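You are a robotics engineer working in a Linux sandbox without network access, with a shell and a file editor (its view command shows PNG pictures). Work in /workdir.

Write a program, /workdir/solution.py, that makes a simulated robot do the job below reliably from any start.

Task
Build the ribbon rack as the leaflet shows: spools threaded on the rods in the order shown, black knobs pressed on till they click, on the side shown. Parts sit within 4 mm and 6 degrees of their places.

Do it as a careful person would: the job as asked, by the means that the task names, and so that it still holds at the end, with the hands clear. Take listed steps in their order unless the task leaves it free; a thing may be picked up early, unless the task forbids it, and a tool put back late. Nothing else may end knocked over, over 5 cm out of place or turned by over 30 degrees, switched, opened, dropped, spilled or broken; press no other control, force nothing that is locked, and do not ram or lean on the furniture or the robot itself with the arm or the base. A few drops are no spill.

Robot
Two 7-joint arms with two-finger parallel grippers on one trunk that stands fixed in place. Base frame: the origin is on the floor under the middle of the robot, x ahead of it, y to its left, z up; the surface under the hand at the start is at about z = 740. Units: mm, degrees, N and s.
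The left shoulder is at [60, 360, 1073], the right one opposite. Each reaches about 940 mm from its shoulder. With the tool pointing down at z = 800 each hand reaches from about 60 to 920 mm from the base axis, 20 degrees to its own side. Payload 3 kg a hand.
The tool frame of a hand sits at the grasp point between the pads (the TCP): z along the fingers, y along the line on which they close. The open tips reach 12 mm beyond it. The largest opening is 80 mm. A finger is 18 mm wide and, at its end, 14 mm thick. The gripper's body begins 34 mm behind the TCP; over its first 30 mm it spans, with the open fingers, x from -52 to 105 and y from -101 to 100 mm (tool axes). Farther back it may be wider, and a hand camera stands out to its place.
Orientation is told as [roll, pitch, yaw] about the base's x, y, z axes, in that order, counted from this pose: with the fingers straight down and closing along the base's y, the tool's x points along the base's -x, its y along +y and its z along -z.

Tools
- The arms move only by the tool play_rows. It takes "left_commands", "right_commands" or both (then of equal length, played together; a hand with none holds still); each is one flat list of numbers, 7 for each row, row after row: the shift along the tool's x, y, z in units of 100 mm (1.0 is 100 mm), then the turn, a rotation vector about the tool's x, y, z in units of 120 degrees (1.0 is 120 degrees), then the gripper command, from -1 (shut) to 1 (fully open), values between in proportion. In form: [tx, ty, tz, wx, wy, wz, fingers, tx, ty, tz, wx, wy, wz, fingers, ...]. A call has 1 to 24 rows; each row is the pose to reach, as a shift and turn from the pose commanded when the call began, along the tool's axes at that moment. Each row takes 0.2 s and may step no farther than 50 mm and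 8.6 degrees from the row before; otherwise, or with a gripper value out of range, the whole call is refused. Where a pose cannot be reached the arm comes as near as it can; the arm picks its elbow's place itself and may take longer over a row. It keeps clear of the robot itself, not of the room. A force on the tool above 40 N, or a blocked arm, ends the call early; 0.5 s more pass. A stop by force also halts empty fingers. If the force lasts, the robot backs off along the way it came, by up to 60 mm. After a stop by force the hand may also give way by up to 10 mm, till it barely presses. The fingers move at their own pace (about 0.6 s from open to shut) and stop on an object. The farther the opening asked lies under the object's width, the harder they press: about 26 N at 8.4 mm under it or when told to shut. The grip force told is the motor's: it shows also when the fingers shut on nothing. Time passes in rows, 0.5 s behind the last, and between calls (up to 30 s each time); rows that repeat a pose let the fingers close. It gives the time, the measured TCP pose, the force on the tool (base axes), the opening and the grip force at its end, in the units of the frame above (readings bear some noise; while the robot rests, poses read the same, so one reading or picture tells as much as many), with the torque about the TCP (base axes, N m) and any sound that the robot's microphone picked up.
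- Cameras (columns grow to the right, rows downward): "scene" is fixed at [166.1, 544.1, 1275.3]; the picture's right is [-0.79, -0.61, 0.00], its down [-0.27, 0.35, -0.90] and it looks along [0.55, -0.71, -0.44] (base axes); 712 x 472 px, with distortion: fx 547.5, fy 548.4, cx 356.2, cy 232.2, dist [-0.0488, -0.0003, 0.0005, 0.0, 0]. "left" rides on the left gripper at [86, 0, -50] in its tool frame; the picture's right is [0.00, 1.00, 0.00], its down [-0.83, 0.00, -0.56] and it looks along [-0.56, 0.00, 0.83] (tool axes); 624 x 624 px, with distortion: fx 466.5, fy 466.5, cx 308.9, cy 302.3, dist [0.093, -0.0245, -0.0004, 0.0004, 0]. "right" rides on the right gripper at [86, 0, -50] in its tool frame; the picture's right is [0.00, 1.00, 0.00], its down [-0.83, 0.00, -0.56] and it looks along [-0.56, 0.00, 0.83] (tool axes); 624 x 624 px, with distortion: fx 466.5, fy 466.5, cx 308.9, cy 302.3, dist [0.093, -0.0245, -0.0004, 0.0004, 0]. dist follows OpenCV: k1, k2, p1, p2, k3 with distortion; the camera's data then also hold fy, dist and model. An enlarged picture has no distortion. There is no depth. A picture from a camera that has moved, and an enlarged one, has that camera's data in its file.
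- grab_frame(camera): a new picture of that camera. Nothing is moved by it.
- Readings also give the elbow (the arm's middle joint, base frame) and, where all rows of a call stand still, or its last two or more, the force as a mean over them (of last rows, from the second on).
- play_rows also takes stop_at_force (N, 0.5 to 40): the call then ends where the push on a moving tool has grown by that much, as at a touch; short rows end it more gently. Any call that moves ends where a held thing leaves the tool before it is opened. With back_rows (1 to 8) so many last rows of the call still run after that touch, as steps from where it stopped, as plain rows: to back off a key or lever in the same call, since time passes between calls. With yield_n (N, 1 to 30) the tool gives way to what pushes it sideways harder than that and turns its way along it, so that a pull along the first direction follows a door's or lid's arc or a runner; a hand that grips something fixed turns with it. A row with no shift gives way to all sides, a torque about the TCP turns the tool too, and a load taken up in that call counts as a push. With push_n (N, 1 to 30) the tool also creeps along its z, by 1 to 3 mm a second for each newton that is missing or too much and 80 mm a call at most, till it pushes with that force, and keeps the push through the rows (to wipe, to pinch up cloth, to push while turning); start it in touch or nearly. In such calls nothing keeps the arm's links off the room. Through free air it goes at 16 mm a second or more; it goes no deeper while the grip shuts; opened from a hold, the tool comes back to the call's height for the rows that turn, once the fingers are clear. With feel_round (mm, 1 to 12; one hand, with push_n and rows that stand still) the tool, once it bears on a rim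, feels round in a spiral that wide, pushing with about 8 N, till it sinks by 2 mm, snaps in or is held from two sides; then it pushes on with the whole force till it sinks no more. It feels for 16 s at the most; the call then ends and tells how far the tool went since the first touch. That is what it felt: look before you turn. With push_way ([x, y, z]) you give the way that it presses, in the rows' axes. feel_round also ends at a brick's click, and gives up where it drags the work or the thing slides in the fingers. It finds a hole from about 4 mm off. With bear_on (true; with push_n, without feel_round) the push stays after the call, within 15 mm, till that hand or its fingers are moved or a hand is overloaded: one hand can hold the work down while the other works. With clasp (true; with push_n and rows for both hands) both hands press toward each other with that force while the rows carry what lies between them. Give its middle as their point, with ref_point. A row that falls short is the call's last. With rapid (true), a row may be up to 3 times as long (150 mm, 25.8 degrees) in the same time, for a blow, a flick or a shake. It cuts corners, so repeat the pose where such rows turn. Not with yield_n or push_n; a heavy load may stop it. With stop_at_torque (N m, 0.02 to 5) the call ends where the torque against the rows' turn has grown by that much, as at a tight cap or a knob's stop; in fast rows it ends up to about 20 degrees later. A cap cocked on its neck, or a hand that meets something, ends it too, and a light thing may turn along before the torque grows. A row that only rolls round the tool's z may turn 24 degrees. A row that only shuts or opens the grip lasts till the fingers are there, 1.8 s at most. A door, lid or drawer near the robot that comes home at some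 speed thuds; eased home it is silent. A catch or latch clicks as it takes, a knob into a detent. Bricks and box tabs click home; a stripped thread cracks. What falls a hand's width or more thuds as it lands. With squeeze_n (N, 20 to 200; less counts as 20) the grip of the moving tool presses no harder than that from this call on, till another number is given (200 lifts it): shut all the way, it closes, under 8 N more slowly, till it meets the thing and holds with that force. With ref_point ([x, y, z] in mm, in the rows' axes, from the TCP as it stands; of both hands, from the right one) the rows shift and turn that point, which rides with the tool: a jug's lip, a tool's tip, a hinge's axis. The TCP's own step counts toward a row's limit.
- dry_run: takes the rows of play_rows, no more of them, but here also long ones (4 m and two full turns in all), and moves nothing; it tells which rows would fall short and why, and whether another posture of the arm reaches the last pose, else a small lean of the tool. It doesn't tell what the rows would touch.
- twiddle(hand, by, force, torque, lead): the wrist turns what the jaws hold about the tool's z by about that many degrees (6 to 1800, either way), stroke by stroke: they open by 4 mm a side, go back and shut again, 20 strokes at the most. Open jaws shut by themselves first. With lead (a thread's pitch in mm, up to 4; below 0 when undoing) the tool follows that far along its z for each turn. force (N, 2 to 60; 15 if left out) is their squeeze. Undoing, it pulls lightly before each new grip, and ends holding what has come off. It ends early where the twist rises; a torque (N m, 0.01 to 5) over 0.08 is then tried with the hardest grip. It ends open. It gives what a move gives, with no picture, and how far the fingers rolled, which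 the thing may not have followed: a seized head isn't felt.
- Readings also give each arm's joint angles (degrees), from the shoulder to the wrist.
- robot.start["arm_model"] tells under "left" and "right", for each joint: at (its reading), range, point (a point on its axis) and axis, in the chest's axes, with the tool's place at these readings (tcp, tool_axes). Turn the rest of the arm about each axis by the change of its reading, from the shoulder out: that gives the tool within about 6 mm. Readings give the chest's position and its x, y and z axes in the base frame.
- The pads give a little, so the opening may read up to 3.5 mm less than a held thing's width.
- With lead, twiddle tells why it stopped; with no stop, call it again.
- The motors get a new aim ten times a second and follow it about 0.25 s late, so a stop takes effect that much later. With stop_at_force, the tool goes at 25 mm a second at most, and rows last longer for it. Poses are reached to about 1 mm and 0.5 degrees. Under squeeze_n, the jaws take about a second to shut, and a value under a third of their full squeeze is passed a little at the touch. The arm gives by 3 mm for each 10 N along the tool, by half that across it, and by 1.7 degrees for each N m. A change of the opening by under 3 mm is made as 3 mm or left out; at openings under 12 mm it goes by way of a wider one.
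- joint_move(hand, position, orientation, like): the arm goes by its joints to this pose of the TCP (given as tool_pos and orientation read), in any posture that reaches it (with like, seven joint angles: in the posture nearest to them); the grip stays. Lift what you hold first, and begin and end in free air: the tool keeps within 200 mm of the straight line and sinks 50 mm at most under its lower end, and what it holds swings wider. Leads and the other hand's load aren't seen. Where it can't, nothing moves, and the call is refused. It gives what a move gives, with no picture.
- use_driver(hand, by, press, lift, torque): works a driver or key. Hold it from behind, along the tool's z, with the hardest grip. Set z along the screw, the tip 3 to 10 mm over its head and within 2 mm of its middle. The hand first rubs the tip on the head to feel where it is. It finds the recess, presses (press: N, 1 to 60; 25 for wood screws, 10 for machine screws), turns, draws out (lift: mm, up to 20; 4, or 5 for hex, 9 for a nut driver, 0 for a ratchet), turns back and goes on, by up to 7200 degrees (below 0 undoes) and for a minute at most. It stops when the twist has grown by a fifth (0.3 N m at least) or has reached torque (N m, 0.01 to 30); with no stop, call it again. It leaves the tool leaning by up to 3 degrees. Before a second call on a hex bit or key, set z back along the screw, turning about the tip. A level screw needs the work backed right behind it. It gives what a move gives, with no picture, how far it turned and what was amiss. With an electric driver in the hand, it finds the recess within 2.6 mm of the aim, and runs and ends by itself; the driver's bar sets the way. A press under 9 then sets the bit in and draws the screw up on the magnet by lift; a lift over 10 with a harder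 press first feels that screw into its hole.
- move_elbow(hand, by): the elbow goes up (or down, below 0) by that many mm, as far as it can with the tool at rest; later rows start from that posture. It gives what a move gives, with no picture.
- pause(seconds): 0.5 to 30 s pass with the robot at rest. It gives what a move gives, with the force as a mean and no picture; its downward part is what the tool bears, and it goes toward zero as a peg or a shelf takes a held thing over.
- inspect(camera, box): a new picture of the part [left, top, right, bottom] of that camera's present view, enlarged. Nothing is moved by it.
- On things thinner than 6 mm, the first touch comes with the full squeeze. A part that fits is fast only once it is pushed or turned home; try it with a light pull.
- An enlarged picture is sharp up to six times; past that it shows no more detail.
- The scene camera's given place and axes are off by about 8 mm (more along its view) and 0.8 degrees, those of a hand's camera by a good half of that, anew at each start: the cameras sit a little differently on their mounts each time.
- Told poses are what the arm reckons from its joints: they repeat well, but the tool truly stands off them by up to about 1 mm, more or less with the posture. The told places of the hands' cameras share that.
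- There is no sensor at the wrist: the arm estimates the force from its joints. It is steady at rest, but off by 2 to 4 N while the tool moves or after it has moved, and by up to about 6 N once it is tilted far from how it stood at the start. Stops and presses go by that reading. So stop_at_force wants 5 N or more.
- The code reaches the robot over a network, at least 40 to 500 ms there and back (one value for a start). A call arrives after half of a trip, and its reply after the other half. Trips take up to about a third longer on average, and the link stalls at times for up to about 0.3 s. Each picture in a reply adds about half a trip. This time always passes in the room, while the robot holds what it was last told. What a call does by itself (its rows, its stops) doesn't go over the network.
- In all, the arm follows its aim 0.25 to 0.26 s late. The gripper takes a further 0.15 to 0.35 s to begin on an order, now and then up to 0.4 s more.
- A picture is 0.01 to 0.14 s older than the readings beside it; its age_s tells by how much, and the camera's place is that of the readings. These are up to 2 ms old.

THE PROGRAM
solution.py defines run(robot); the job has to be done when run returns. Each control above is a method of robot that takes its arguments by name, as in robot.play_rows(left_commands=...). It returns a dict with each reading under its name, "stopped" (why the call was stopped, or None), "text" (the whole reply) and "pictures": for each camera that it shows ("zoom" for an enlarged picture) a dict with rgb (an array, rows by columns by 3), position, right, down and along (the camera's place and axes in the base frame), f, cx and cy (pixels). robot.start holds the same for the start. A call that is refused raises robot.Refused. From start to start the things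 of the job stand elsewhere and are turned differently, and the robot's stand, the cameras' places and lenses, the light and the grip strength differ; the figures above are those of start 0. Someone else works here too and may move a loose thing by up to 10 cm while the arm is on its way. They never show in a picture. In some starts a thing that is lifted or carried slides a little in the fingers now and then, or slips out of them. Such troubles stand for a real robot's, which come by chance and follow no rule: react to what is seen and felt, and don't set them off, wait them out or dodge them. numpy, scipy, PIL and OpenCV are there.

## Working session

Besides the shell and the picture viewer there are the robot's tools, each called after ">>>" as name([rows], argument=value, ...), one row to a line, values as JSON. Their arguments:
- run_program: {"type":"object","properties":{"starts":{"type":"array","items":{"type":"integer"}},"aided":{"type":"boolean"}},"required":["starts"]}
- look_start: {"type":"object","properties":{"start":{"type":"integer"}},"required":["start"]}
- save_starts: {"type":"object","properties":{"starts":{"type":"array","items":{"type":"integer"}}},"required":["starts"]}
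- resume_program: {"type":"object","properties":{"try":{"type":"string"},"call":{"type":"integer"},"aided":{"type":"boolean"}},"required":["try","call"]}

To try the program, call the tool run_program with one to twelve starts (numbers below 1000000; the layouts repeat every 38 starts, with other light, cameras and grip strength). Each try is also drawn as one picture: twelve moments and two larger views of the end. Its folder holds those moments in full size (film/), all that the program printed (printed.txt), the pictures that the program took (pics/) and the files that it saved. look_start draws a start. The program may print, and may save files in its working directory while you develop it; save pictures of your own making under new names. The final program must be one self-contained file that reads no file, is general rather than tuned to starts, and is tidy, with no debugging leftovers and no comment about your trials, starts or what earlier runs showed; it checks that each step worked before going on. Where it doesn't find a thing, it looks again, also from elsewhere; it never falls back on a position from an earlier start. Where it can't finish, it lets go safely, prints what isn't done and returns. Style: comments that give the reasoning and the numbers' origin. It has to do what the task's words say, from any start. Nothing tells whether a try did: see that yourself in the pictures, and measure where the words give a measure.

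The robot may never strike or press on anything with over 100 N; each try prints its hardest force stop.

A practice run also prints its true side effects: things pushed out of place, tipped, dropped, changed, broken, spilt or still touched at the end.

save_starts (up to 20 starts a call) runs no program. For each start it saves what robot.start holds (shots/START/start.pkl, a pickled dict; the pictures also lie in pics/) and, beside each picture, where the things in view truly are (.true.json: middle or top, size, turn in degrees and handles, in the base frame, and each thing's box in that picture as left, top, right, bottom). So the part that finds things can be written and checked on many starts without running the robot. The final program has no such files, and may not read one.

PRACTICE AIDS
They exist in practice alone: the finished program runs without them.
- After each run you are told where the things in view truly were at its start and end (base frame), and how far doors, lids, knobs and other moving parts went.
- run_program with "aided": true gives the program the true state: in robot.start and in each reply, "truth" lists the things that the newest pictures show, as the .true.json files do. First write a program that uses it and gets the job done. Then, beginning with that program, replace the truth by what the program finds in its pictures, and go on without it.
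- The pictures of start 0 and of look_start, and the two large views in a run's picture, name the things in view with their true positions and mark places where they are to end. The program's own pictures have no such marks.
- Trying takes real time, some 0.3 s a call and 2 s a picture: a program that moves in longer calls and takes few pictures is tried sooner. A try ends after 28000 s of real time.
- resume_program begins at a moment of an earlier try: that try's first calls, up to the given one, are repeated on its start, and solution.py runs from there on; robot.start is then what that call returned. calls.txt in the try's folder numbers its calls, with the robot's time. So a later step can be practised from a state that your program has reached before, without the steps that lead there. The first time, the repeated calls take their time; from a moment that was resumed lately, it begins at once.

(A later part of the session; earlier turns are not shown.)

```bash
cd /workdir; d=$(ls -d runs/* | tail -1); cat $d/log.txt | cut -c1-230 | head -60
cat > sheet.py <<'E'
import sys,pickle,glob,numpy as np
from PIL import Image, ImageDraw
def sheet(ims,out,cols=3,size=None,labels=None):
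    ims=[Image.fromarray(np.asarray(i).astype(np.uint8)) if not isinstance(i,Image.Image) else i.convert('RGB') for i in ims]
    if size: ims=[i.resize((size,int(size*i.height/i.width)),Image.LANCZOS) for i in ims]
    w=max(i.width for i in ims);h=max(i.height for i in ims)
    W=Image.new('RGB',(w*min(cols,len(ims)),h*((len(ims)+cols-1)//cols)))
    for k,i in enumerate(ims):
        W.paste(i,((k%cols)*w,(k//cols)*h))
        if labels: ImageDraw.Draw(W).text(((k%cols)*w+4,(k//cols)*h+2),str(labels[k]),fill=(255,255,0),font_size=16,stroke_width=1,stroke_fill=(0,0,0))
    W.save(out)
if __name__=='__main__':
    cols,size=int(sys.argv[1]),int(sys.argv[2]); fs=sys.argv[3:]
    sheet([pickle.load(open(f,'rb'))['rgb'] if f.endswith('pkl') else Image.open(f) for f in fs],'v/a.png',cols,size or None,[f.split('/')[-1][:-4] for f in fs])
E
python3 sheet.py 4 400 $d/p*.pkl
```

```text
left t 2.1 at [ 450.1  400.5 1050.5] err [0.1 0.5 0.5] [-0.1  0.   0. ] F [-0.5, -0.9, 0.1] gap 79.9 0.1 None [5.5, -26.5, -11.0, 148.3, -5.7, 57.9, -1.3]
right t 4.2 at [ 646.3 -330.3  909.4] err [-0.53 -0.3   0.1 ] [0. 0. 0.] F [0.4, 1.2, -1.6] gap 79.9 0.0 None [2.2, 18.9, 0.7, 118.9, -0.3, 42.2, 3.1]
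right t 6.7 at [ 710.3 -329.9  914. ] err [ 0.13  0.1  -0.4 ] [-0.18 -0.1  -0.02] F [0.3, 0.8, -2.7] gap 79.9 0.2 None [1.8, 44.2, 0.8, 73.2, 0.3, 87.6, 2.5]
right t 10.2 at [ 683.5 -346.8  915. ] err [-0.29  0.25  0.33] [-0.22 -0.02  0.02] F [-0.6, 0.2, -1.5] gap 79.9 0.1 None [-4.7, 25.8, 8.8, 106.5, -16.5, 53.2, -56.1]
right t 15.2 at [ 683.9 -313.   914.7] err [ 0.11 -0.05  0.03] [-0.22  0.02  0.02] F [1.4, -0.7, -0.7] gap 79.9 0.1 None [7.4, 25.5, -5.6, 106.8, 15.0, 51.8, 62.5]
right t 19.2 at [ 750.4 -292.4  895.3] err [-7.16 -1.4   1.95] [ 2.44 -1.02  7.34] F [-0.4, -1.0, -1.0] gap 79.9 0.1 None [49.8, 95.8, -101.9, 72.4, 88.6, 107.2, 118.8]
right t 23.0 at [ 648.2 -288.1  900.3] err [ -8.36 -16.02   0.63] [ 2.37 -1.04  7.35] F [-0.9, 0.1, -1.5] gap 79.9 0.1 None [80.7, 78.9, -87.0, 116.4, 80.7, 73.6, 18.1]
right t 26.5 at [ 580.9 -227.9 1002.9] err [-19.1 -27.9   2.9] [ 2.28 -1.16  7.42] F [0.4, -2.7, 0.7] gap 79.9 0.2 None [93.1, 65.3, -98.3, 121.4, 67.3, 84.2, -36.4]
right t 28.7 at [ 665.3  -58.8 1015.1] err [-40.61 -15.8   11.2 ] [ 2.14 -0.95  7.65] F [0.1, -1.0, -1.2] gap 79.9 0.0 None [73.1, 65.9, -85.1, 77.9, 65.7, 99.6, -11.6]
right t 32.5 at [ 737.3 -149.2  998.4] err [-27.7   -6.87   8.36] [ 2.45 -0.64  7.38] F [-0.7, 0.2, -1.6] gap 79.9 0.1 None [64.4, 61.5, -77.2, 80.5, 62.2, 83.5, -108.8]
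right t 35.1 at [ 784.7 -314.3  934.8] err [-5.3   1.24  1.81] [ 2.37 -0.95  7.33] F [1.1, 0.7, 2.1] gap 79.9 0.1 None [31.1, 60.8, -59.7, 72.1, 78.2, 93.1, -128.1]
right t 37.6 at [ 748.2 -268.8  975.1] err [-11.78  -5.32   2.91] [ 2.5  -0.73  7.3 ] F [0.1, 0.9, -0.1] gap 79.9 0.1 None [56.0, 57.9, -74.6, 89.3, 69.4, 80.3, -104.8]
right t 40.2 at [ 538.3 -294.9  937.5] err [ -9.93 -31.18  -1.14] [ 2.43 -0.73  7.36] F [-0.8, -2.4, 0.5] gap 79.9 0.0 None [90.2, 41.2, -93.5, 141.5, 85.3, 70.7, -123.4]
right t 43.1 at [ 791.6 -299.1  880.4] err [-5.4   4.34  2.59] [ 2.37 -0.9   7.49] F [-0.8, 0.2, 0.7] gap 79.9 0.1 None [39.1, 67.5, -64.0, 73.8, 75.2, 82.6, -125.9]
right t 45.6 at [ 784.3 -244.   901.2] err [-12.7    3.06   4.66] [ 2.45 -0.74  7.44] F [0.4, -0.5, -2.2] gap 79.9 0.1 None [54.4, 73.4, -74.3, 75.8, 62.9, 75.6, -113.1]
right t 49.3 at [ 531.3 -234.  1002.5] err [-18.7 -34.    2.5] [ 2.46 -0.84  7.42] F [-0.2, -1.7, -1.9] gap 79.9 0.1 None [100.9, 68.4, -103.0, 130.5, 67.9, 86.2, -38.7]
right t 51.3 at [536.8 -72.5 943.6] err [-38.59 -29.5    8.58] [ 2.45 -0.92  7.62] F [0.8, -0.9, -0.1] gap 79.9 0.1 None [88.5, 66.9, -85.4, 100.1, 63.0, 105.4, -17.6]
right t 54.1 at [ 452.6 -126.7  918. ] err [-31.38 -39.81   5.81] [ 2.28 -0.77  7.38] F [0.6, 0.4, -0.1] gap 79.9 0.1 None [124.9, 70.1, -94.1, 145.6, 86.6, 71.0, -60.1]
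```

View /workdir/v/a.png

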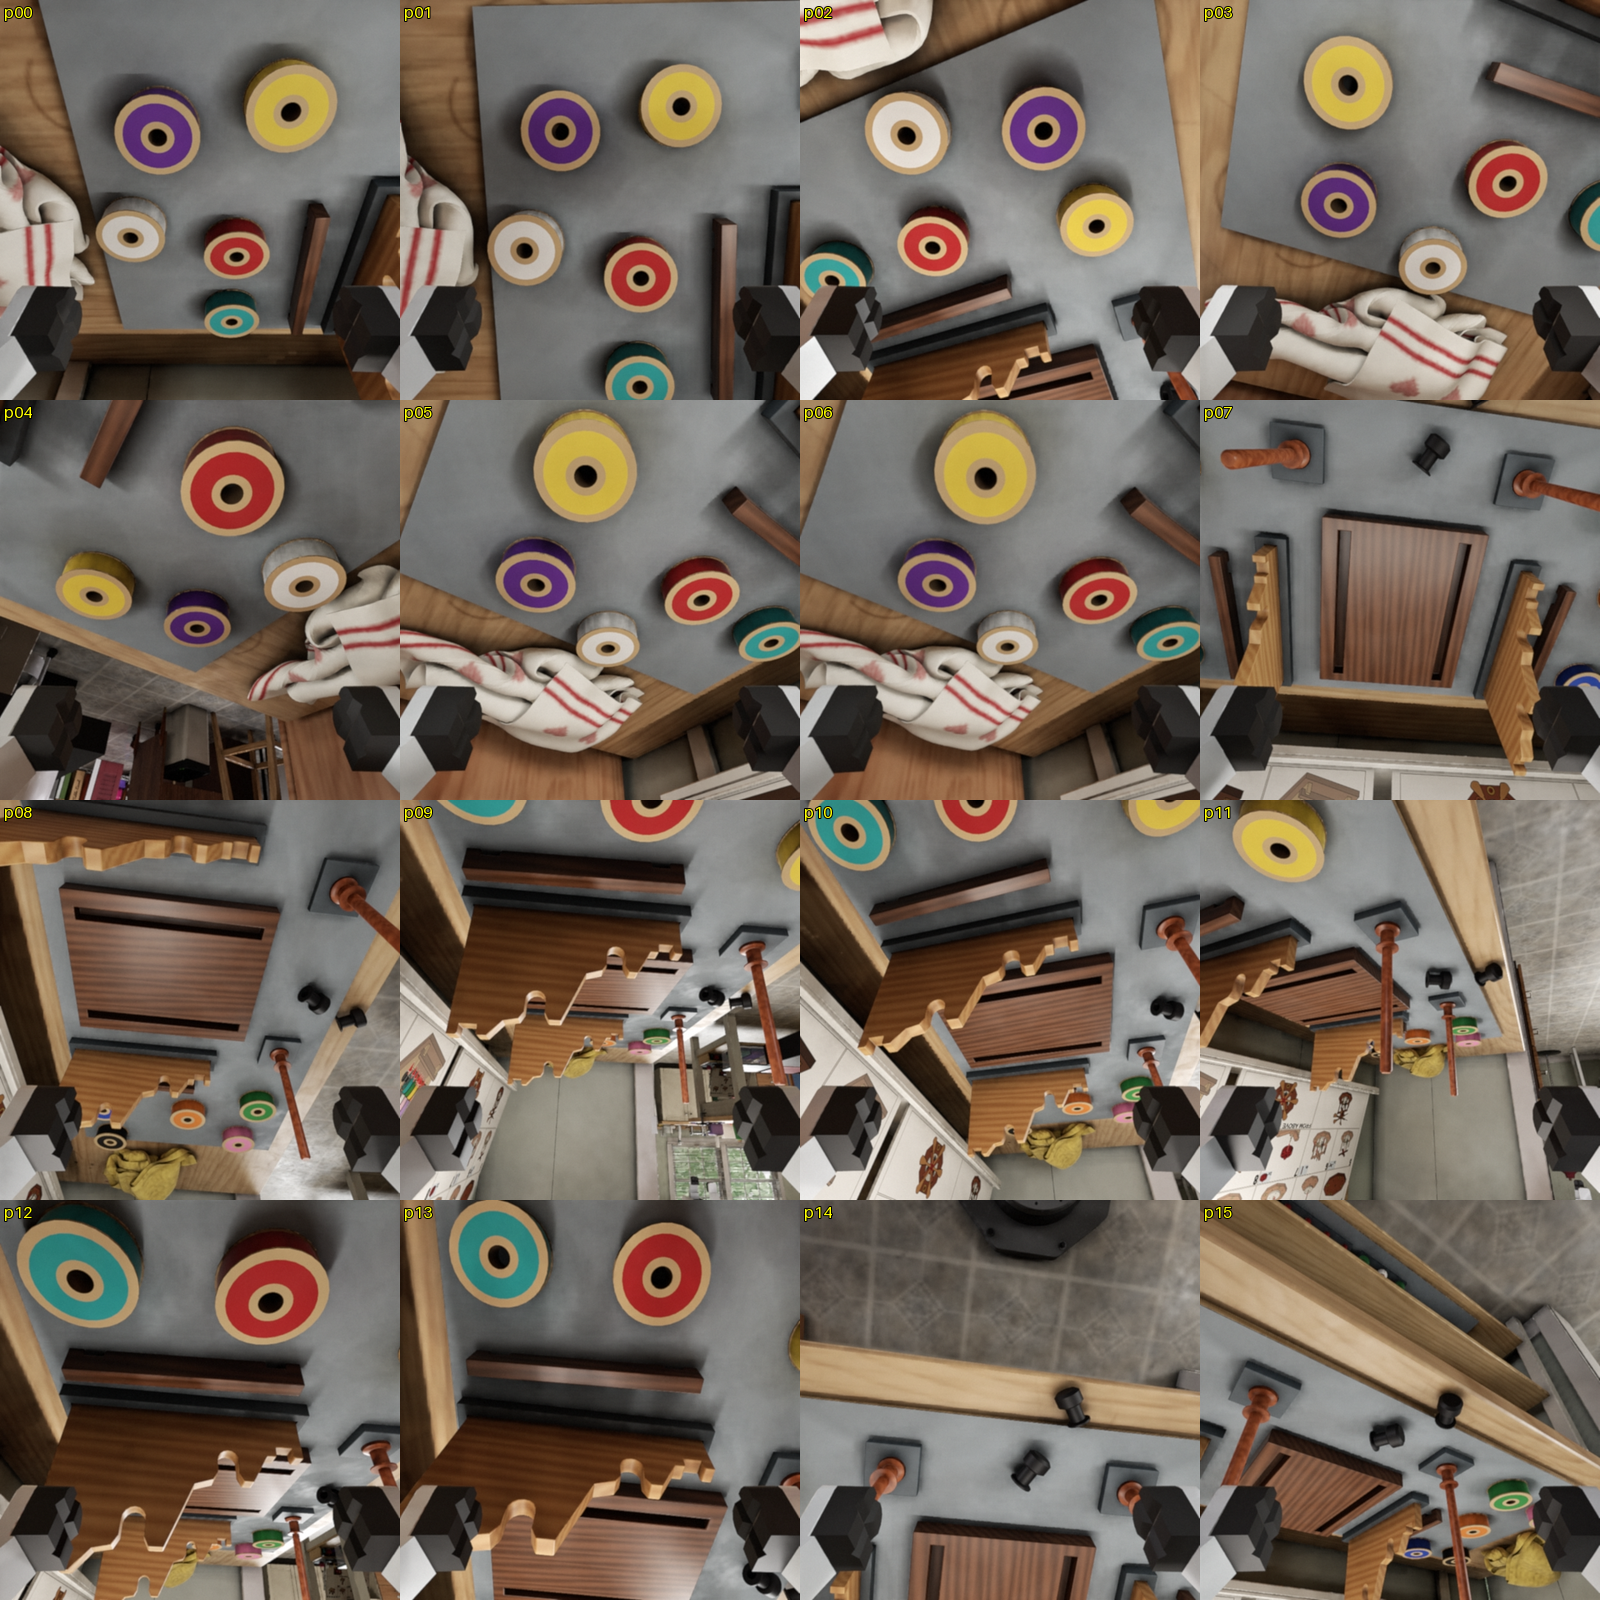

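```bash
cd /workdir
python3 - <<'E'
import pickle,glob,numpy as np
np.set_printoptions(precision=4,suppress=True)
from scipy.spatial.transform import Rotation as Rot
for f in sorted(glob.glob('runs/006_start2/p*.pkl')):
    c=pickle.load(open(f,'rb')); p,R=c['tool']
    Rc=np.array([c['right'],c['down'],c['along']]).T
    print(f[-7:],c['rgb'].shape,c['f'],c['cx'],c['cy'],(R.T@(c['position']-p)).round(2),Rot.from_matrix(R.T@Rc).as_euler('zyx',degrees=True).round(2))
import json
for s in range(12):
  st=pickle.load(open(f'shots/{s}/start.pkl','rb'))
  for h in ['left','right']:
    c=st['pictures'][h]; R=Rot.from_euler('xyz',st[h+'_orientation'],degrees=True).as_matrix()@np.diag([-1,1,-1])
    Rc=np.array([c['right'],c['down'],c['along']]).T
    print(s,h,c['rgb'].shape,c['f'],c['cx'],c['cy'],c.get('dist'),(R.T@(c['position']-st[h+'_tool_pos'])).round(2),Rot.from_matrix(R.T@Rc).as_euler('zyx',degrees=True).round(2))
E
```

```text
p00.pkl (624, 624, 3) 482.6 309.2 302.5 [ 86.4  -0.5 -49.5] [ 89.97 -34.23   0.03]
p01.pkl (624, 624, 3) 482.6 309.2 302.5 [ 86.29  -0.17 -49.8 ] [ 89.98 -34.23   0.09]
p02.pkl (624, 624, 3) 482.6 309.2 302.5 [ 86.71   0.54 -49.12] [ 90.04 -34.2    0.01]
p03.pkl (624, 624, 3) 482.6 309.2 302.5 [ 85.63  -0.86 -49.55] [ 89.92 -34.26  -0.  ]
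p04.pkl (624, 624, 3) 482.6 309.2 302.5 [ 85.49   0.68 -49.3 ] [ 89.99 -34.22  -0.06]
p05.pkl (624, 624, 3) 482.6 309.2 302.5 [ 86.46  -0.23 -49.53] [ 90.02 -34.24   0.1 ]
p06.pkl (624, 624, 3) 466.5 308.9 302.3 [ 86.54  -0.17 -49.54] [ 90.02 -34.24   0.1 ]
p07.pkl (624, 624, 3) 482.6 309.2 302.5 [ 86.81  -0.24 -49.3 ] [ 90.02 -34.26   0.03]
p08.pkl (624, 624, 3) 482.6 309.2 302.5 [ 86.67   0.64 -49.59] [ 90.04 -34.2    0.01]
p09.pkl (624, 624, 3) 482.6 309.2 302.5 [ 87.17   0.36 -50.16] [ 89.96 -34.16  -0.04]
p10.pkl (624, 624, 3) 482.6 309.2 302.5 [ 87.14   0.44 -49.5 ] [ 89.93 -34.22  -0.01]
p11.pkl (624, 624, 3) 482.6 309.2 302.5 [ 87.21  -0.08 -49.99] [ 89.97 -34.11  -0.07]
p12.pkl (624, 624, 3) 482.6 309.2 302.5 [ 87.05   0.55 -49.76] [ 90.   -34.19  -0.01]
p13.pkl (624, 624, 3) 482.6 309.2 302.5 [ 86.41   0.38 -49.62] [ 89.96 -34.13  -0.03]
p14.pkl (624, 624, 3) 482.6 309.2 302.5 [ 86.13  -0.6  -49.3 ] [ 89.94 -34.29  -0.01]
p15.pkl (624, 624, 3) 482.6 309.2 302.5 [ 87.07  -0.02 -49.54] [ 90.   -34.2   -0.02]
0 left (624, 624, 3) 466.5 308.9 302.3 [ 0.093  -0.0245 -0.0004  0.0004  0.    ] [ 86.    1.1 -49.4] [ 90.04 -34.17   0.03]
0 right (624, 624, 3) 466.5 308.9 302.3 [ 0.093  -0.0245 -0.0004  0.0004  0.    ] [ 85.3   0.  -49.6] [ 90.03 -34.19   0.03]
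1 left (624, 624, 3) 466.5 308.9 302.3 [ 0.093  -0.0245 -0.0004  0.0004  0.    ] [ 86.39  -0.6  -49.45] [ 90.05 -34.27   0.  ]
1 right (624, 624, 3) 466.5 308.9 302.3 [ 0.093  -0.0245 -0.0004  0.0004  0.    ] [ 86.8   0.2 -49.7] [ 90.02 -34.27   0.  ]
2 left (624, 624, 3) 466.5 308.9 302.3 [ 0.093  -0.0245 -0.0004  0.0004  0.    ] [ 85.7  -0.5 -49.6] [ 90.03 -34.22   0.05]
2 right (624, 624, 3) 466.5 308.9 302.3 [ 0.093  -0.0245 -0.0004  0.0004  0.    ] [ 86.6  -0.4 -49.3] [ 89.94 -34.22   0.03]
3 left (624, 624, 3) 466.5 308.9 302.3 [ 0.093  -0.0245 -0.0004  0.0004  0.    ] [ 86.    1.  -49.6] [ 89.97 -34.24   0.01]
3 right (624, 624, 3) 466.5 308.9 302.3 [ 0.093  -0.0245 -0.0004  0.0004  0.    ] [ 85.7   -0.15 -49.4 ] [ 89.94 -34.27  -0.02]
4 left (624, 624, 3) 466.5 308.9 302.3 [ 0.093  -0.0245 -0.0004  0.0004  0.    ] [ 87.    0.6 -49.5] [ 89.97 -34.2    0.03]
4 right (624, 624, 3) 466.5 308.9 302.3 [ 0.093  -0.0245 -0.0004  0.0004  0.    ] [ 85.9   0.3 -49.4] [ 89.91 -34.22   0.05]
5 left (624, 624, 3) 466.5 308.9 302.3 [ 0.093  -0.0245 -0.0004  0.0004  0.    ] [ 87.     0.55 -49.4 ] [ 89.91 -34.25  -0.08]
5 right (624, 624, 3) 466.5 308.9 302.3 [ 0.093  -0.0245 -0.0004  0.0004  0.    ] [ 85.4    0.15 -49.2 ] [ 89.89 -34.22  -0.09]
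6 left (624, 624, 3) 466.5 308.9 302.3 [ 0.093  -0.0245 -0.0004  0.0004  0.    ] [ 85.51  -0.05 -49.55] [ 89.98 -34.16  -0.05]
6 right (624, 624, 3) 466.5 308.9 302.3 [ 0.093  -0.0245 -0.0004  0.0004  0.    ] [ 86.2   -0.55 -49.1 ] [ 89.94 -34.21  -0.05]
7 left (624, 624, 3) 466.5 308.9 302.3 [ 0.093  -0.0245 -0.0004  0.0004  0.    ] [ 87.    0.5 -49.3] [ 89.92 -34.22  -0.04]
7 right (624, 624, 3) 466.5 308.9 302.3 [ 0.093  -0.0245 -0.0004  0.0004  0.    ] [ 86.     0.55 -49.3 ] [ 89.92 -34.15  -0.09]
8 left (624, 624, 3) 466.5 308.9 302.3 [ 0.093  -0.0245 -0.0004  0.0004  0.    ] [ 86.7   0.7 -49.2] [ 90.01 -34.31  -0.05]
8 right (624, 624, 3) 466.5 308.9 302.3 [ 0.093  -0.0245 -0.0004  0.0004  0.    ] [ 85.6   0.6 -49.3] [ 90.1  -34.3    0.05]
9 left (624, 624, 3) 466.5 308.9 302.3 [ 0.093  -0.0245 -0.0004  0.0004  0.    ] [ 85.8    0.55 -49.2 ] [ 89.93 -34.17   0.05]
9 right (624, 624, 3) 466.5 308.9 302.3 [ 0.093  -0.0245 -0.0004  0.0004  0.    ] [ 85.5   -0.55 -49.2 ] [ 89.91 -34.18   0.01]
10 left (624, 624, 3) 466.5 308.9 302.3 [ 0.093  -0.0245 -0.0004  0.0004  0.    ] [ 86.71  -0.4  -49.75] [ 90.08 -34.18   0.06]
10 right (624, 624, 3) 466.5 308.9 302.3 [ 0.093  -0.0245 -0.0004  0.0004  0.    ] [ 86.3    0.45 -49.5 ] [ 90.01 -34.22   0.04]
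11 left (624, 624, 3) 466.5 308.9 302.3 [ 0.093  -0.0245 -0.0004  0.0004  0.    ] [ 86.6   0.6 -49.7] [ 90.11 -34.18   0.1 ]
11 right (624, 624, 3) 466.5 308.9 302.3 [ 0.093  -0.0245 -0.0004  0.0004  0.    ] [ 85.79   0.31 -49.55] [ 90.13 -34.24   0.16]
```

```bash
cd /workdir; cat > vis0.py <<'E'
import numpy as np, cv2, pickle, glob
from scipy.spatial.transform import Rotation as Rot
from scipy.optimize import least_squares
np.set_printoptions(precision=3,suppress=True,linewidth=160)
class View:
    def __init__(s,c):
        s.d=c; s.rgb=np.asarray(c['rgb']); s.img=cv2.GaussianBlur(s.rgb.astype(np.float32),(0,0),0.7)
        R=np.array([c['right'],c['down'],c['along']]).T; U,_,V=np.linalg.svd(R); s.R0=U@V; s.c0=np.array(c['position'],float)
        s.f,s.cx,s.cy=c['f'],c['cx'],c['cy']; s.R,s.c=s.R0,s.c0
    def cal(s,x,mode=0):
        R0,c0=s.R0,s.c0
        if mode==1:
            p,R=s.d['tool']; c0=p+R@[86.3,0,-49.5]
        s.R=R0@Rot.from_rotvec(np.radians(x[3:6])).as_matrix(); s.c=c0+R0@x[:3]; return s
    def proj(s,P):
        q=(np.asarray(P,float)-s.c)@s.R; return q[...,:2]/q[...,2:]*s.f+[s.cx,s.cy]
    def ray(s,u):
        u=np.asarray(u,float); d=np.concatenate([(u-[s.cx,s.cy])/s.f,np.ones(u.shape[:-1]+(1,))],-1); return d@s.R.T
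    def onplane(s,u,p0,n=(0,0,1)):
        d=s.ray(u); n=np.array(n,float); p0=np.array([0,0,p0]) if np.isscalar(p0) else np.array(p0)
        return s.c+d*(((p0-s.c)@n)/(d@n))[...,None]
    def sample(s,u):
        u=u.astype(np.float32); return cv2.remap(s.img,u[...,0],u[...,1],cv2.INTER_LINEAR,borderMode=cv2.BORDER_REPLICATE)
    def edges(s,u,n,r):
        t=np.arange(-r,r+.01,.5); pr=s.sample(u[:,None]+n[:,None]*t[None,:,None])
        g=np.linalg.norm(pr[:,2:]-pr[:,:-2],axis=2); t=t[1:-1]
        k=np.clip(g.argmax(1),1,len(t)-2); i=np.arange(len(u))
        w=np.clip(g-0.5*g[i,k][:,None],0,None)*(np.abs(t[None]-t[k][:,None])<2.5)
        return u+n*((w*t).sum(1)/(w.sum(1)+1e-9))[:,None],g[i,k]
    def ortho(s,o,ex,ey,w,h,k):
        a,b=np.meshgrid(np.arange(w*k)/k,np.arange(h*k)/k)
        P=np.array(o)+a[...,None]*np.array(ex)+b[...,None]*np.array(ey)
        u=s.proj(P).astype(np.float32); return cv2.remap(s.rgb,u[...,0],u[...,1],cv2.INTER_CUBIC)
def load(p): return [View(pickle.load(open(f,'rb'))) for f in sorted(glob.glob(p))]
def holes(v,truth):
    out={}
    for t in truth:
        if 'spool' not in t['name'] or t['tilt']: continue
        C=np.array(t['centre'])+[0,0,10]
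        if ((C-v.c)@v.R)[2]<50: continue
        u=v.proj(C)
        if not(50<u[0]<574 and 50<u[1]<430): continue
        o=v.ortho(C-[15,15,0],[1,0,0],[0,1,0],30,30,3).astype(np.float32).max(2)
        m=cv2.GaussianBlur(o,(0,0),9); y,x=np.unravel_index(m.argmin(),m.shape)
        C=C+[x/3-15,y/3-15,0]
        a=np.linspace(0,2*np.pi,48,endpoint=False); D=np.c_[np.cos(a),np.sin(a),0*a]
        for it,rr in enumerate([2,1.5,1]):
            pts=[]
            for j,r in enumerate(RAD):
                u=v.proj(C+D*r); n=v.proj(C+D*(r+1))-u; sc=np.linalg.norm(n,axis=1,keepdims=True)
                e,g=v.edges(u,n/sc,max(3,rr*sc.mean())); pts.append(e)
            P=v.onplane(np.concatenate(pts),C[2])[:,:2]
            x=least_squares(lambda x:np.linalg.norm(P-x[:2],axis=1)-np.repeat(x[2:],48),[*C[:2],*RAD],loss='cauchy',f_scale=.2).x
            C[:2]=x[:2]
        out[t['name']]=(pts,C.copy(),x[2:])
    return out
RAD=[6,11,23,28]
E
cat > c1.py <<'E'
from vis0 import *
V=load('runs/006_start2/p*.pkl'); del V[6]
st=pickle.load(open('runs/006_start2/p00.pkl','rb'))['truth']
obs=[(v,n,h) for v in V[:6]+V[8:13] for n,h in holes(v,st).items() if 'white' not in n and n.split()[1] in('red','purple','yellow','teal')]
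for v,n,h in obs: print(n,h[1],h[2])
names=sorted({n for v,n,h in obs}); T={t['name']:t['centre'] for t in st}
for mode in (0,1):
    def res(x):
        o=[]
        for v,n,h in obs:
            v.cal(x,mode); C=x[10+2*names.index(n):][:2]
            P=v.onplane(np.concatenate(h[0]),769.)[:,:2]
            o.append(np.linalg.norm(P-C,axis=1)-np.repeat(x[6:10],48))
        return np.concatenate(o)
    r=least_squares(res,np.r_[np.zeros(6),RAD,np.array([T[n][:2] for n in names]).ravel()],loss='cauchy',f_scale=.3)
    print(mode,r.cost,np.median(np.abs(r.fun)),r.x[:10],r.x[10:]-np.array([T[n][:2] for n in names]).ravel())
    np.save(f'cal6_{mode}.npy',r.x[:6])
E
python3 c1.py
```

```text
small red ribbon spool [ 754.712 -297.949  769.   ] [ 5.982 11.266 22.771 28.222]
small yellow ribbon spool [ 626.733 -272.748  769.   ] [ 6.172 11.039 23.033 28.171]
small purple ribbon spool [ 644.039 -357.939  769.   ] [ 6.144 11.165 22.855 28.194]
small yellow ribbon spool [ 627.237 -272.164  769.   ] [ 6.194 11.149 23.267 28.477]
small purple ribbon spool [ 644.698 -358.215  769.   ] [ 6.201 11.275 23.071 28.449]
small red ribbon spool [ 754.94  -304.641  769.   ] [ 6.037 11.248 22.84  28.262]
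small yellow ribbon spool [ 626.576 -279.09   769.   ] [ 6.111 11.075 23.105 28.287]
small purple ribbon spool [ 644.041 -364.635  769.   ] [ 6.159 11.215 22.976 28.307]
small red ribbon spool [ 761.593 -296.008  769.   ] [ 6.173 11.286 22.991 28.414]
small yellow ribbon spool [ 632.922 -270.628  769.   ] [ 6.218 11.062 23.082 28.267]
small purple ribbon spool [ 650.329 -356.043  769.   ] [ 6.164 11.232 22.917 28.314]
small red ribbon spool [ 766.333 -300.19   769.   ] [ 6.192 11.073 22.692 27.942]
small yellow ribbon spool [ 639.766 -275.191  769.   ] [ 5.999 10.864 22.765 27.843]
small purple ribbon spool [ 656.863 -359.541  769.   ] [ 5.948 11.127 22.546 27.887]
small red ribbon spool [ 758.138 -294.549  769.   ] [ 6.041 11.188 22.657 28.04 ]
small yellow ribbon spool [ 630.886 -269.557  769.   ] [ 6.181 10.952 22.859 27.948]
small teal ribbon spool [ 852.249 -293.1    769.   ] [ 5.948 11.266 22.57  28.278]
small purple ribbon spool [ 648.104 -354.002  769.   ] [ 6.095 11.11  22.653 27.96 ]
small teal ribbon spool [ 848.527 -305.146  769.   ] [ 6.089 11.092 22.58  27.884]
small yellow ribbon spool [ 624.645 -281.527  769.   ] [ 5.994 10.776 22.501 27.469]
small red ribbon spool [ 757.746 -308.432  769.   ] [ 6.161 11.045 22.655 27.84 ]
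small teal ribbon spool [ 851.109 -307.018  769.   ] [ 6.164 11.022 22.595 27.781]
small red ribbon spool [ 756.946 -307.248  769.   ] [ 6.234 11.204 22.971 28.253]
small teal ribbon spool [ 851.565 -305.838  769.   ] [ 6.243 11.179 22.892 28.178]
0 103.4960572311913 0.17846629654289803 [-2.633  4.183  3.626 -0.064 -0.161 -0.025  6.137 11.105 22.805 28.086] [-0.676 -1.065 -0.422 -0.489 -0.415 -0.136 -0.972 -0.242]
1 88.90748266174738 0.16857195830707283 [-2.611  4.337  3.375 -0.035 -0.119 -0.035  6.121 11.136 22.826 28.138] [-0.392 -0.592 -0.014  0.146  0.041  0.359 -0.705  0.4  ]
```

```bash
cd /workdir; cat > m1.py <<'E'
from vis0 import *
from sheet import sheet
from PIL import Image, ImageDraw
V=load('runs/006_start2/p*.pkl'); x=np.load('cal6_1.npy')
for v in V: v.cal(x,1)
def grid(im,k,x0,y0,st=10,sy=1):
    im=Image.fromarray(im); d=ImageDraw.Draw(im,'RGBA')
    for i in range(0,im.width,k*st): d.line([(i,0),(i,im.height)],fill=(0,255,255,60)); d.text((i+1,0),str(x0+i//k),fill=(255,255,0))
    for i in range(0,im.height,k*st): d.line([(0,i),(im.width,i)],fill=(0,255,255,60)); d.text((0,i+1),str(y0+sy*i//k),fill=(255,255,0))
    return im
if __name__=='__main__':
    a=np.radians(1.0); ex=np.array([np.cos(a),np.sin(a),0]); ey=np.array([-np.sin(a),np.cos(a),0]); ez=np.array([0,0,1.])
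    ims=[]
    for i in (7,8):
        o=np.array([765,-43,767])-110*ex-90*ey
        ims.append(grid(V[i].ortho(o,ex,ey,220,180,4),4,-110,-90))
    for i in (9,12):
        o=np.array([792,-181,749])-110*ex-6*ey+140*ez
        ims.append(grid((V[i].ortho(o,ex,-ez,220,150,4)/255.)**.7*255//1 .__int__() if 0 else V[i].ortho(o,ex,-ez,220,150,4),4,-110,140,sy=-1))
    sheet(ims,'v/a.png',2)
E
python3 m1.py
```

```text
(no output)
```

View /workdir/v/a.png

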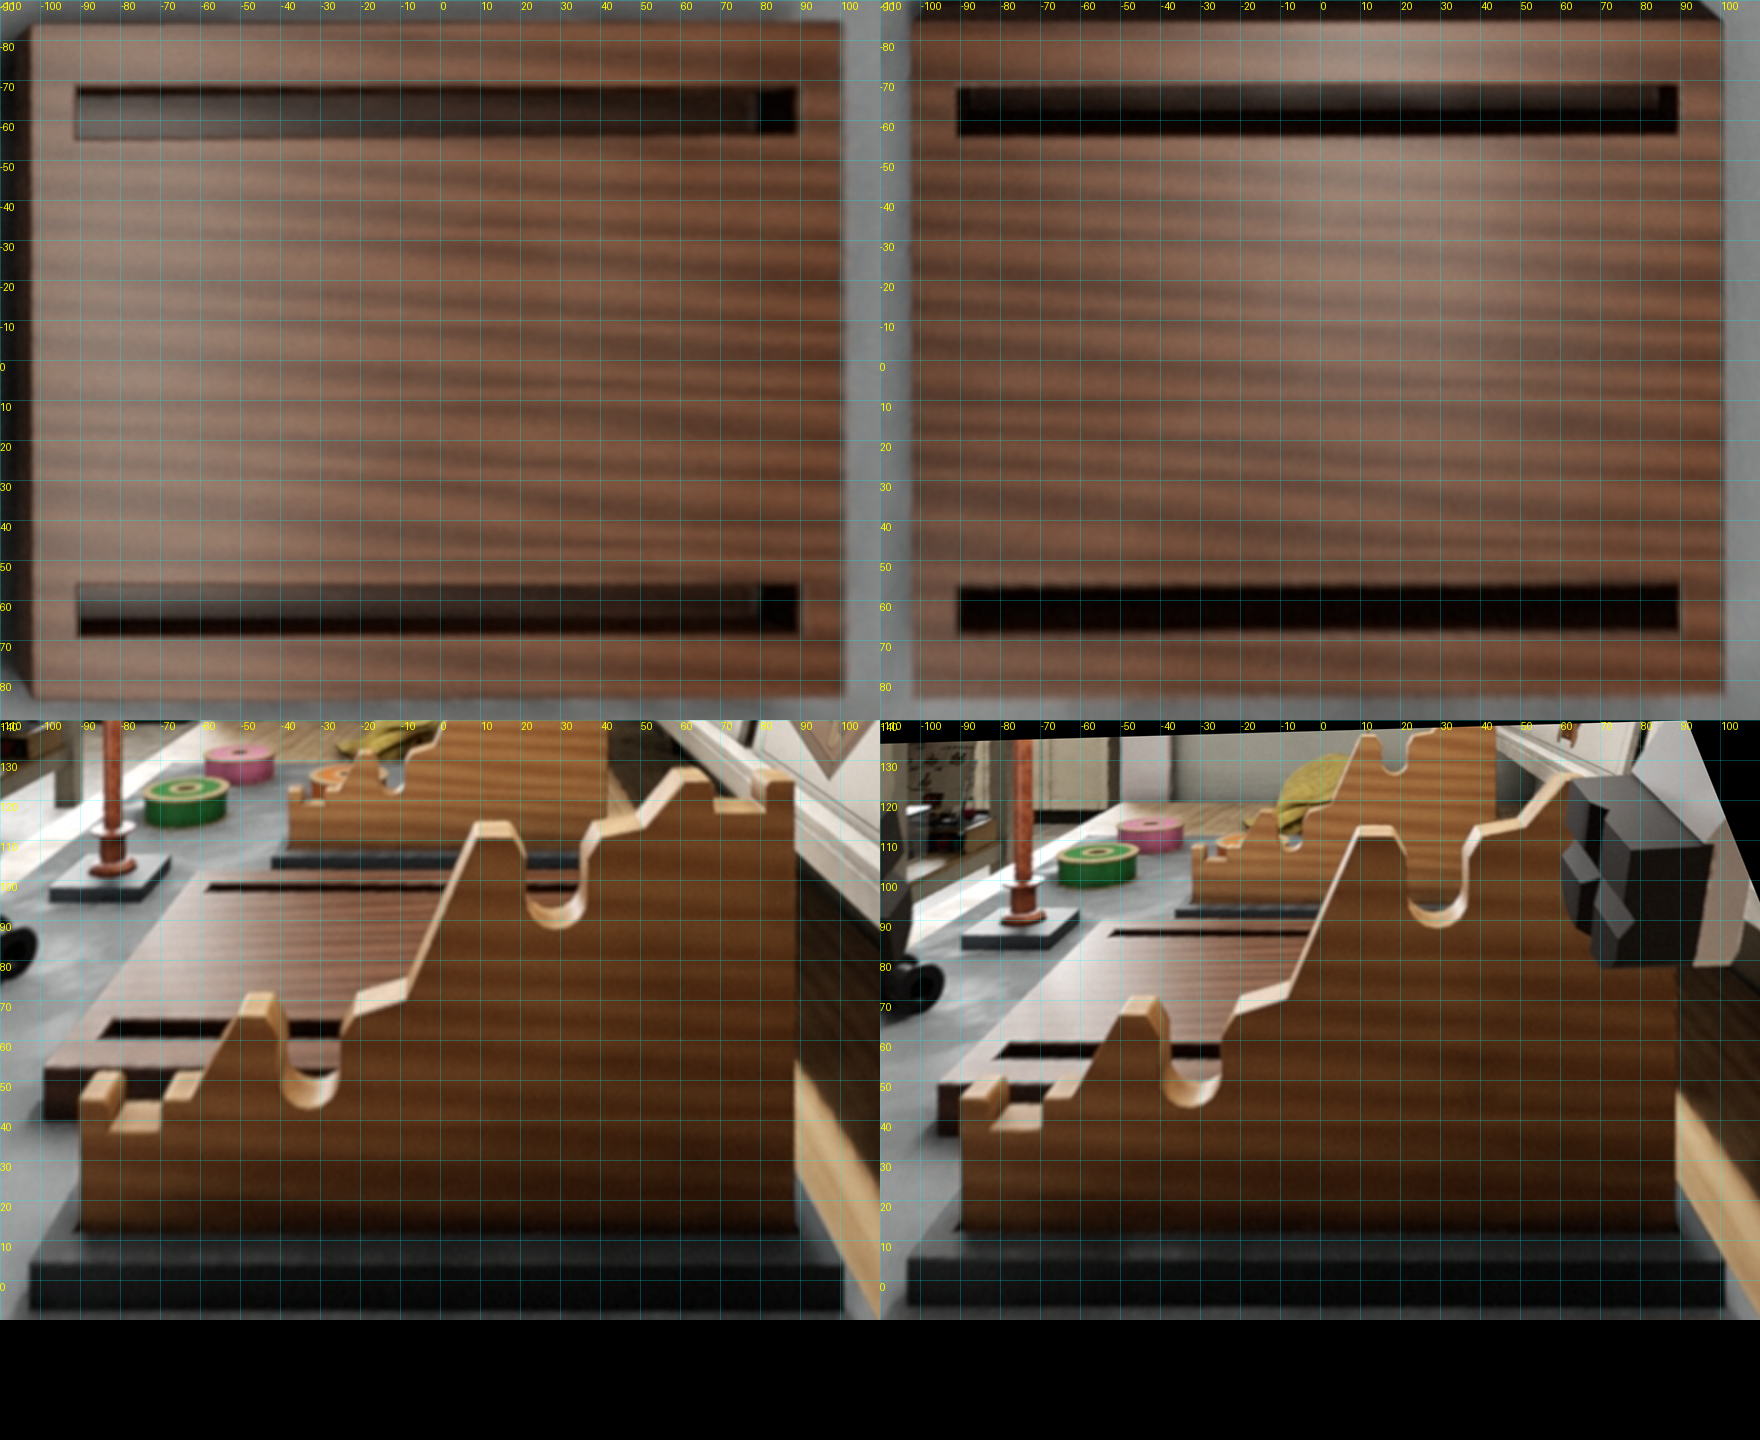

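```bash
cd /workdir
cat > room.py <<'E'
import pickle,json,numpy as np,cv2
from sheet import sheet
def matframe(s):
    th=json.load(open(f'shots/{s}/pics/000_scene.true.json'))['things']
    P=[np.array(t['centre']) for t in th if 'side' in t['name']]; P.sort(key=lambda p:p[1])
    o=(P[0]+P[1])/2; o[2]=0; d=P[1]-P[0]; a=np.arctan2(d[1],d[0])-np.pi/2
    return o,np.array([[np.cos(a),-np.sin(a),0],[np.sin(a),np.cos(a),0],[0,0,1]])
def cam(s,name='scene'):
    c=pickle.load(open(f'shots/{s}/start.pkl','rb'))['pictures'][name]; o,M=matframe(s)
    R=M.T@np.array([c['right'],c['down'],c['along']]).T; p=M.T@(c['position']-o)
    K=np.array([[c['f'],0,c['cx']],[0,c['fy'],c['cy']],[0,0,1]])
    return cv2.undistort(c['rgb'],K,c['dist']),R,p,K
def draw(s,lines,name='scene'):
    im,R,p,K=cam(s,name)
    for col,L in lines:
        for a,b in zip(L[:-1],L[1:]):
            P=np.linspace(a,b,60); q=(P-p)@R; q=q[q[:,2]>50]; u=(q/q[:,2:])@K.T
            if len(u)>1: cv2.polylines(im,[np.round(np.clip(u[:,:2],-5000,5000)).astype(np.int32)],False,col,1)
    return im
if __name__=='__main__':
    rect=lambda x0,x1,y0,y1,z:[(x0,y0,z),(x1,y0,z),(x1,y1,z),(x0,y1,z),(x0,y0,z)]
    lines=[((255,0,0),rect(-235,95,-372,372,749)),((0,255,0),rect(-290,250,-550,550,740)),
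      ((0,255,255),[(160,-500,820),(160,500,820)]),((255,0,255),[(280,-500,1130),(280,500,1130)]),((255,255,0),[(120,-500,1280),(120,500,1280)]),
      ((0,0,255),[(-290,-560,740),(-290,-560,1400)])]
    S=[1,4,24,29,7,13]
    sheet([draw(s,lines) for s in S],'v/a.png',2,labels=S)
E
python3 room.py
```

```text
(no output)
```

View /workdir/v/a.png

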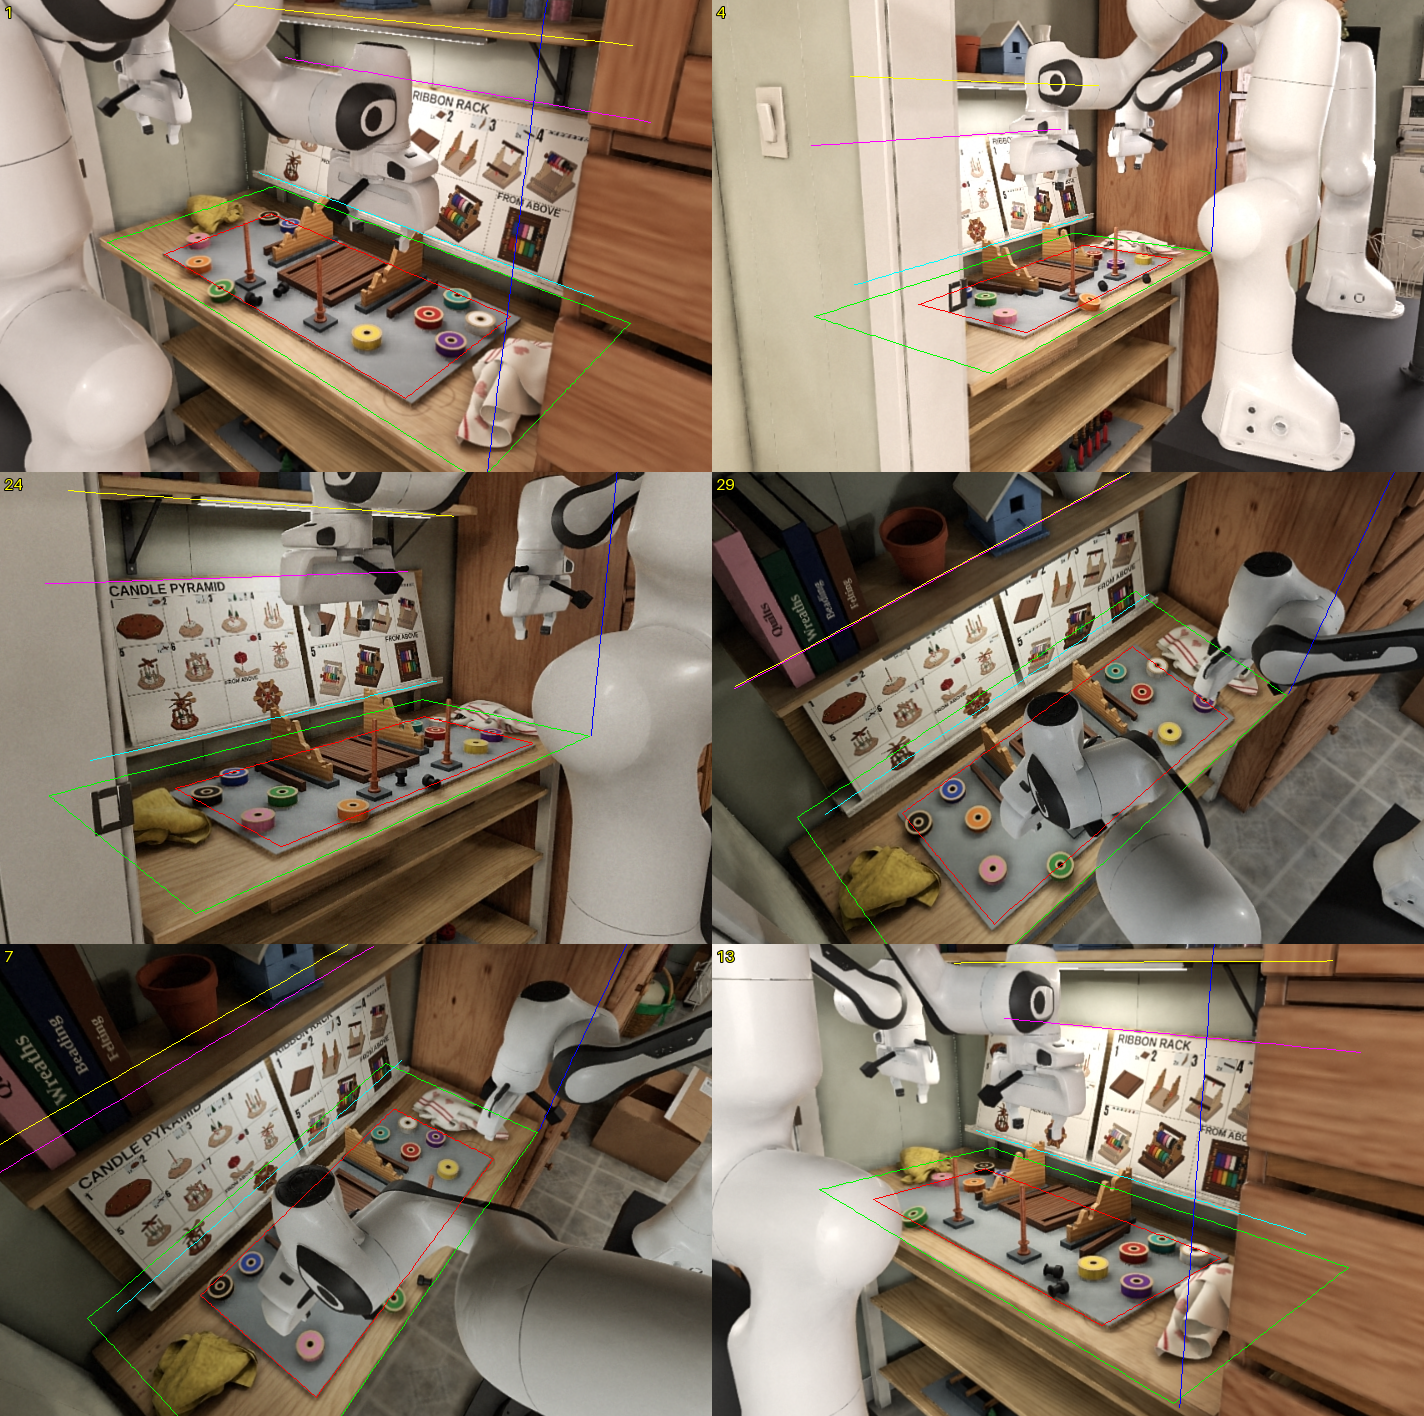

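```bash
cd /workdir; python3 - <<'E'
from room import *
def line(obs):
    A=[];b=[]
    for s,u in obs:
        im,R,p,K=cam(s); d=R@np.linalg.inv(K)@[u[0],u[1],1]; n=np.array([d[2],-d[0]]); n/=np.linalg.norm(n); A.append(n); b.append(n@p[[0,2]])
    x=np.linalg.lstsq(np.array(A),np.array(b),rcond=None)[0]; return x.round(0),(np.array(A)@x-b).round(0)
print('shelf front low',line([(29,(80,230)),(29,(410,36)),(7,(30,266)),(7,(400,66)),(13,(500,19)),(24,(300,34)),(1,(560,44)),(4,(280,86))]))
print('ledge front',line([(29,(145,362)),(29,(445,145)),(7,(152,365)),(7,(408,134)),(24,(135,292)),(24,(440,215)),(1,(255,180)),(1,(560,302))]))
print('leaflet top',line([(29,(100,250)),(7,(70,265)),(24,(112,112)),(24,(415,100)),(1,(420,88)),(1,(585,111)),(13,(403,88))]))
E
cat > kin.py <<'E'
import numpy as np, pickle
from scipy.spatial.transform import Rotation as Rot
R0=np.diag([-1.,1.,-1.])
def rotv(a,t):
    K=np.array([[0,-a[2],a[1]],[a[2],0,-a[0]],[-a[1],a[0],0]]); return np.eye(3)+np.sin(t)*K+(1-np.cos(t))*K@K
class Kin:
    def __init__(s,st,side):
        m=st['arm_model'][side]; C=np.array(st['chest axes']).T; o=np.array(st['chest position'])
        s.at=np.array(m['at']); s.lim=np.array(m['range']); s.pt=np.array(m['point'])@C.T+o; s.ax=np.array(m['axis'])@C.T; s.ax/=np.linalg.norm(s.ax,axis=1)[:,None]
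        s.tcp=C@m['tcp']+o; s.Rt=C@np.array(m['tool_axes']).T
    def fk(s,q):
        R=np.eye(3);t=np.zeros(3);P=[];A=[]
        for i in range(7):
            P.append(R@s.pt[i]+t);A.append(R@s.ax[i]); Ri=rotv(s.ax[i],np.radians(q[i]-s.at[i])); t=t+R@(s.pt[i]-Ri@s.pt[i]); R=R@Ri
        return R@s.tcp+t,R@s.Rt,np.array(P),np.array(A)
if __name__=='__main__':
    np.set_printoptions(precision=2,suppress=True)
    for s in (0,5):
      st=pickle.load(open(f'shots/{s}/start.pkl','rb'))
      for side in('left','right'):
        p,R,P,A=Kin(st,side).fk(np.zeros(7)); print(side,p,R.ravel()); print(np.c_[P,A])
E
python3 kin.py
```

```text
shelf front low (array([   4., 1275.]), array([ 28.,  32.,   4., -64.,   2.,  -6.,  12., -10.]))
ledge front (array([ 88., 825.]), array([-14.,  -8.,  15.,   4.,  -6.,  -2.,   9.,   2.]))
leaflet top (array([ 116., 1146.]), array([ -8.,  -2., -13., -12.,  11.,  23.,  -2.]))
left [ -28.07  359.95 1979.84] [ 1.  0.  0. -0.  1. -0. -0.  0.  1.]
[[  60.04  359.88 1072.9     0.      0.     -1.  ]
 [  60.04  359.88 1072.9     0.      1.      0.  ]
 [  60.    359.86 1388.88    0.     -0.     -1.  ]
 [ 142.49  359.8  1388.87    0.      1.      0.  ]
 [  59.99  359.83 1772.86    0.      0.     -1.  ]
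 [  59.99  359.83 1772.86    0.      1.      0.  ]
 [ -28.05  359.87 1879.84   -0.      0.     -1.  ]]
right [ -28.21 -360.07 1979.93] [ 1.  0. -0. -0.  1. -0.  0.  0.  1.]
[[  59.76 -360.12 1072.9     0.      0.      1.  ]
 [  59.76 -360.12 1072.9     0.      1.      0.  ]
 [  59.77 -360.16 1388.92    0.     -0.      1.  ]
 [ 142.3  -360.22 1388.92    0.      1.      0.  ]
 [  59.84 -360.18 1772.92    0.     -0.      1.  ]
 [  59.84 -360.18 1772.92    0.      1.      0.  ]
 [ -28.13 -360.06 1879.93   -0.     -0.      1.  ]]
left [ -27.68  359.84 1979.88] [ 1.  0.  0. -0.  1. -0. -0.  0.  1.]
[[  60.24  359.88 1072.9     0.      0.     -1.  ]
 [  60.24  359.88 1072.9     0.      1.      0.  ]
 [  60.3   359.87 1388.91    0.     -0.     -1.  ]
 [ 142.76  359.79 1388.94    0.      1.      0.  ]
 [  60.34  359.84 1772.96   -0.      0.     -1.  ]
 [  60.34  359.84 1772.96    0.      1.      0.  ]
 [ -27.7   359.86 1879.88   -0.      0.     -1.  ]]
right [ -28.03 -360.08 1979.72] [ 1.  0. -0. -0.  1. -0.  0.  0.  1.]
[[  59.96 -360.12 1072.9     0.      0.      1.  ]
 [  59.96 -360.12 1072.9     0.      1.      0.  ]
 [  60.   -360.11 1388.93    0.      0.      1.  ]
 [ 142.5  -360.14 1388.84    0.      1.     -0.  ]
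 [  60.   -360.14 1772.77   -0.     -0.      1.  ]
 [  60.   -360.14 1772.77    0.      1.      0.  ]
 [ -28.06 -360.06 1879.72   -0.     -0.      1.  ]]
```

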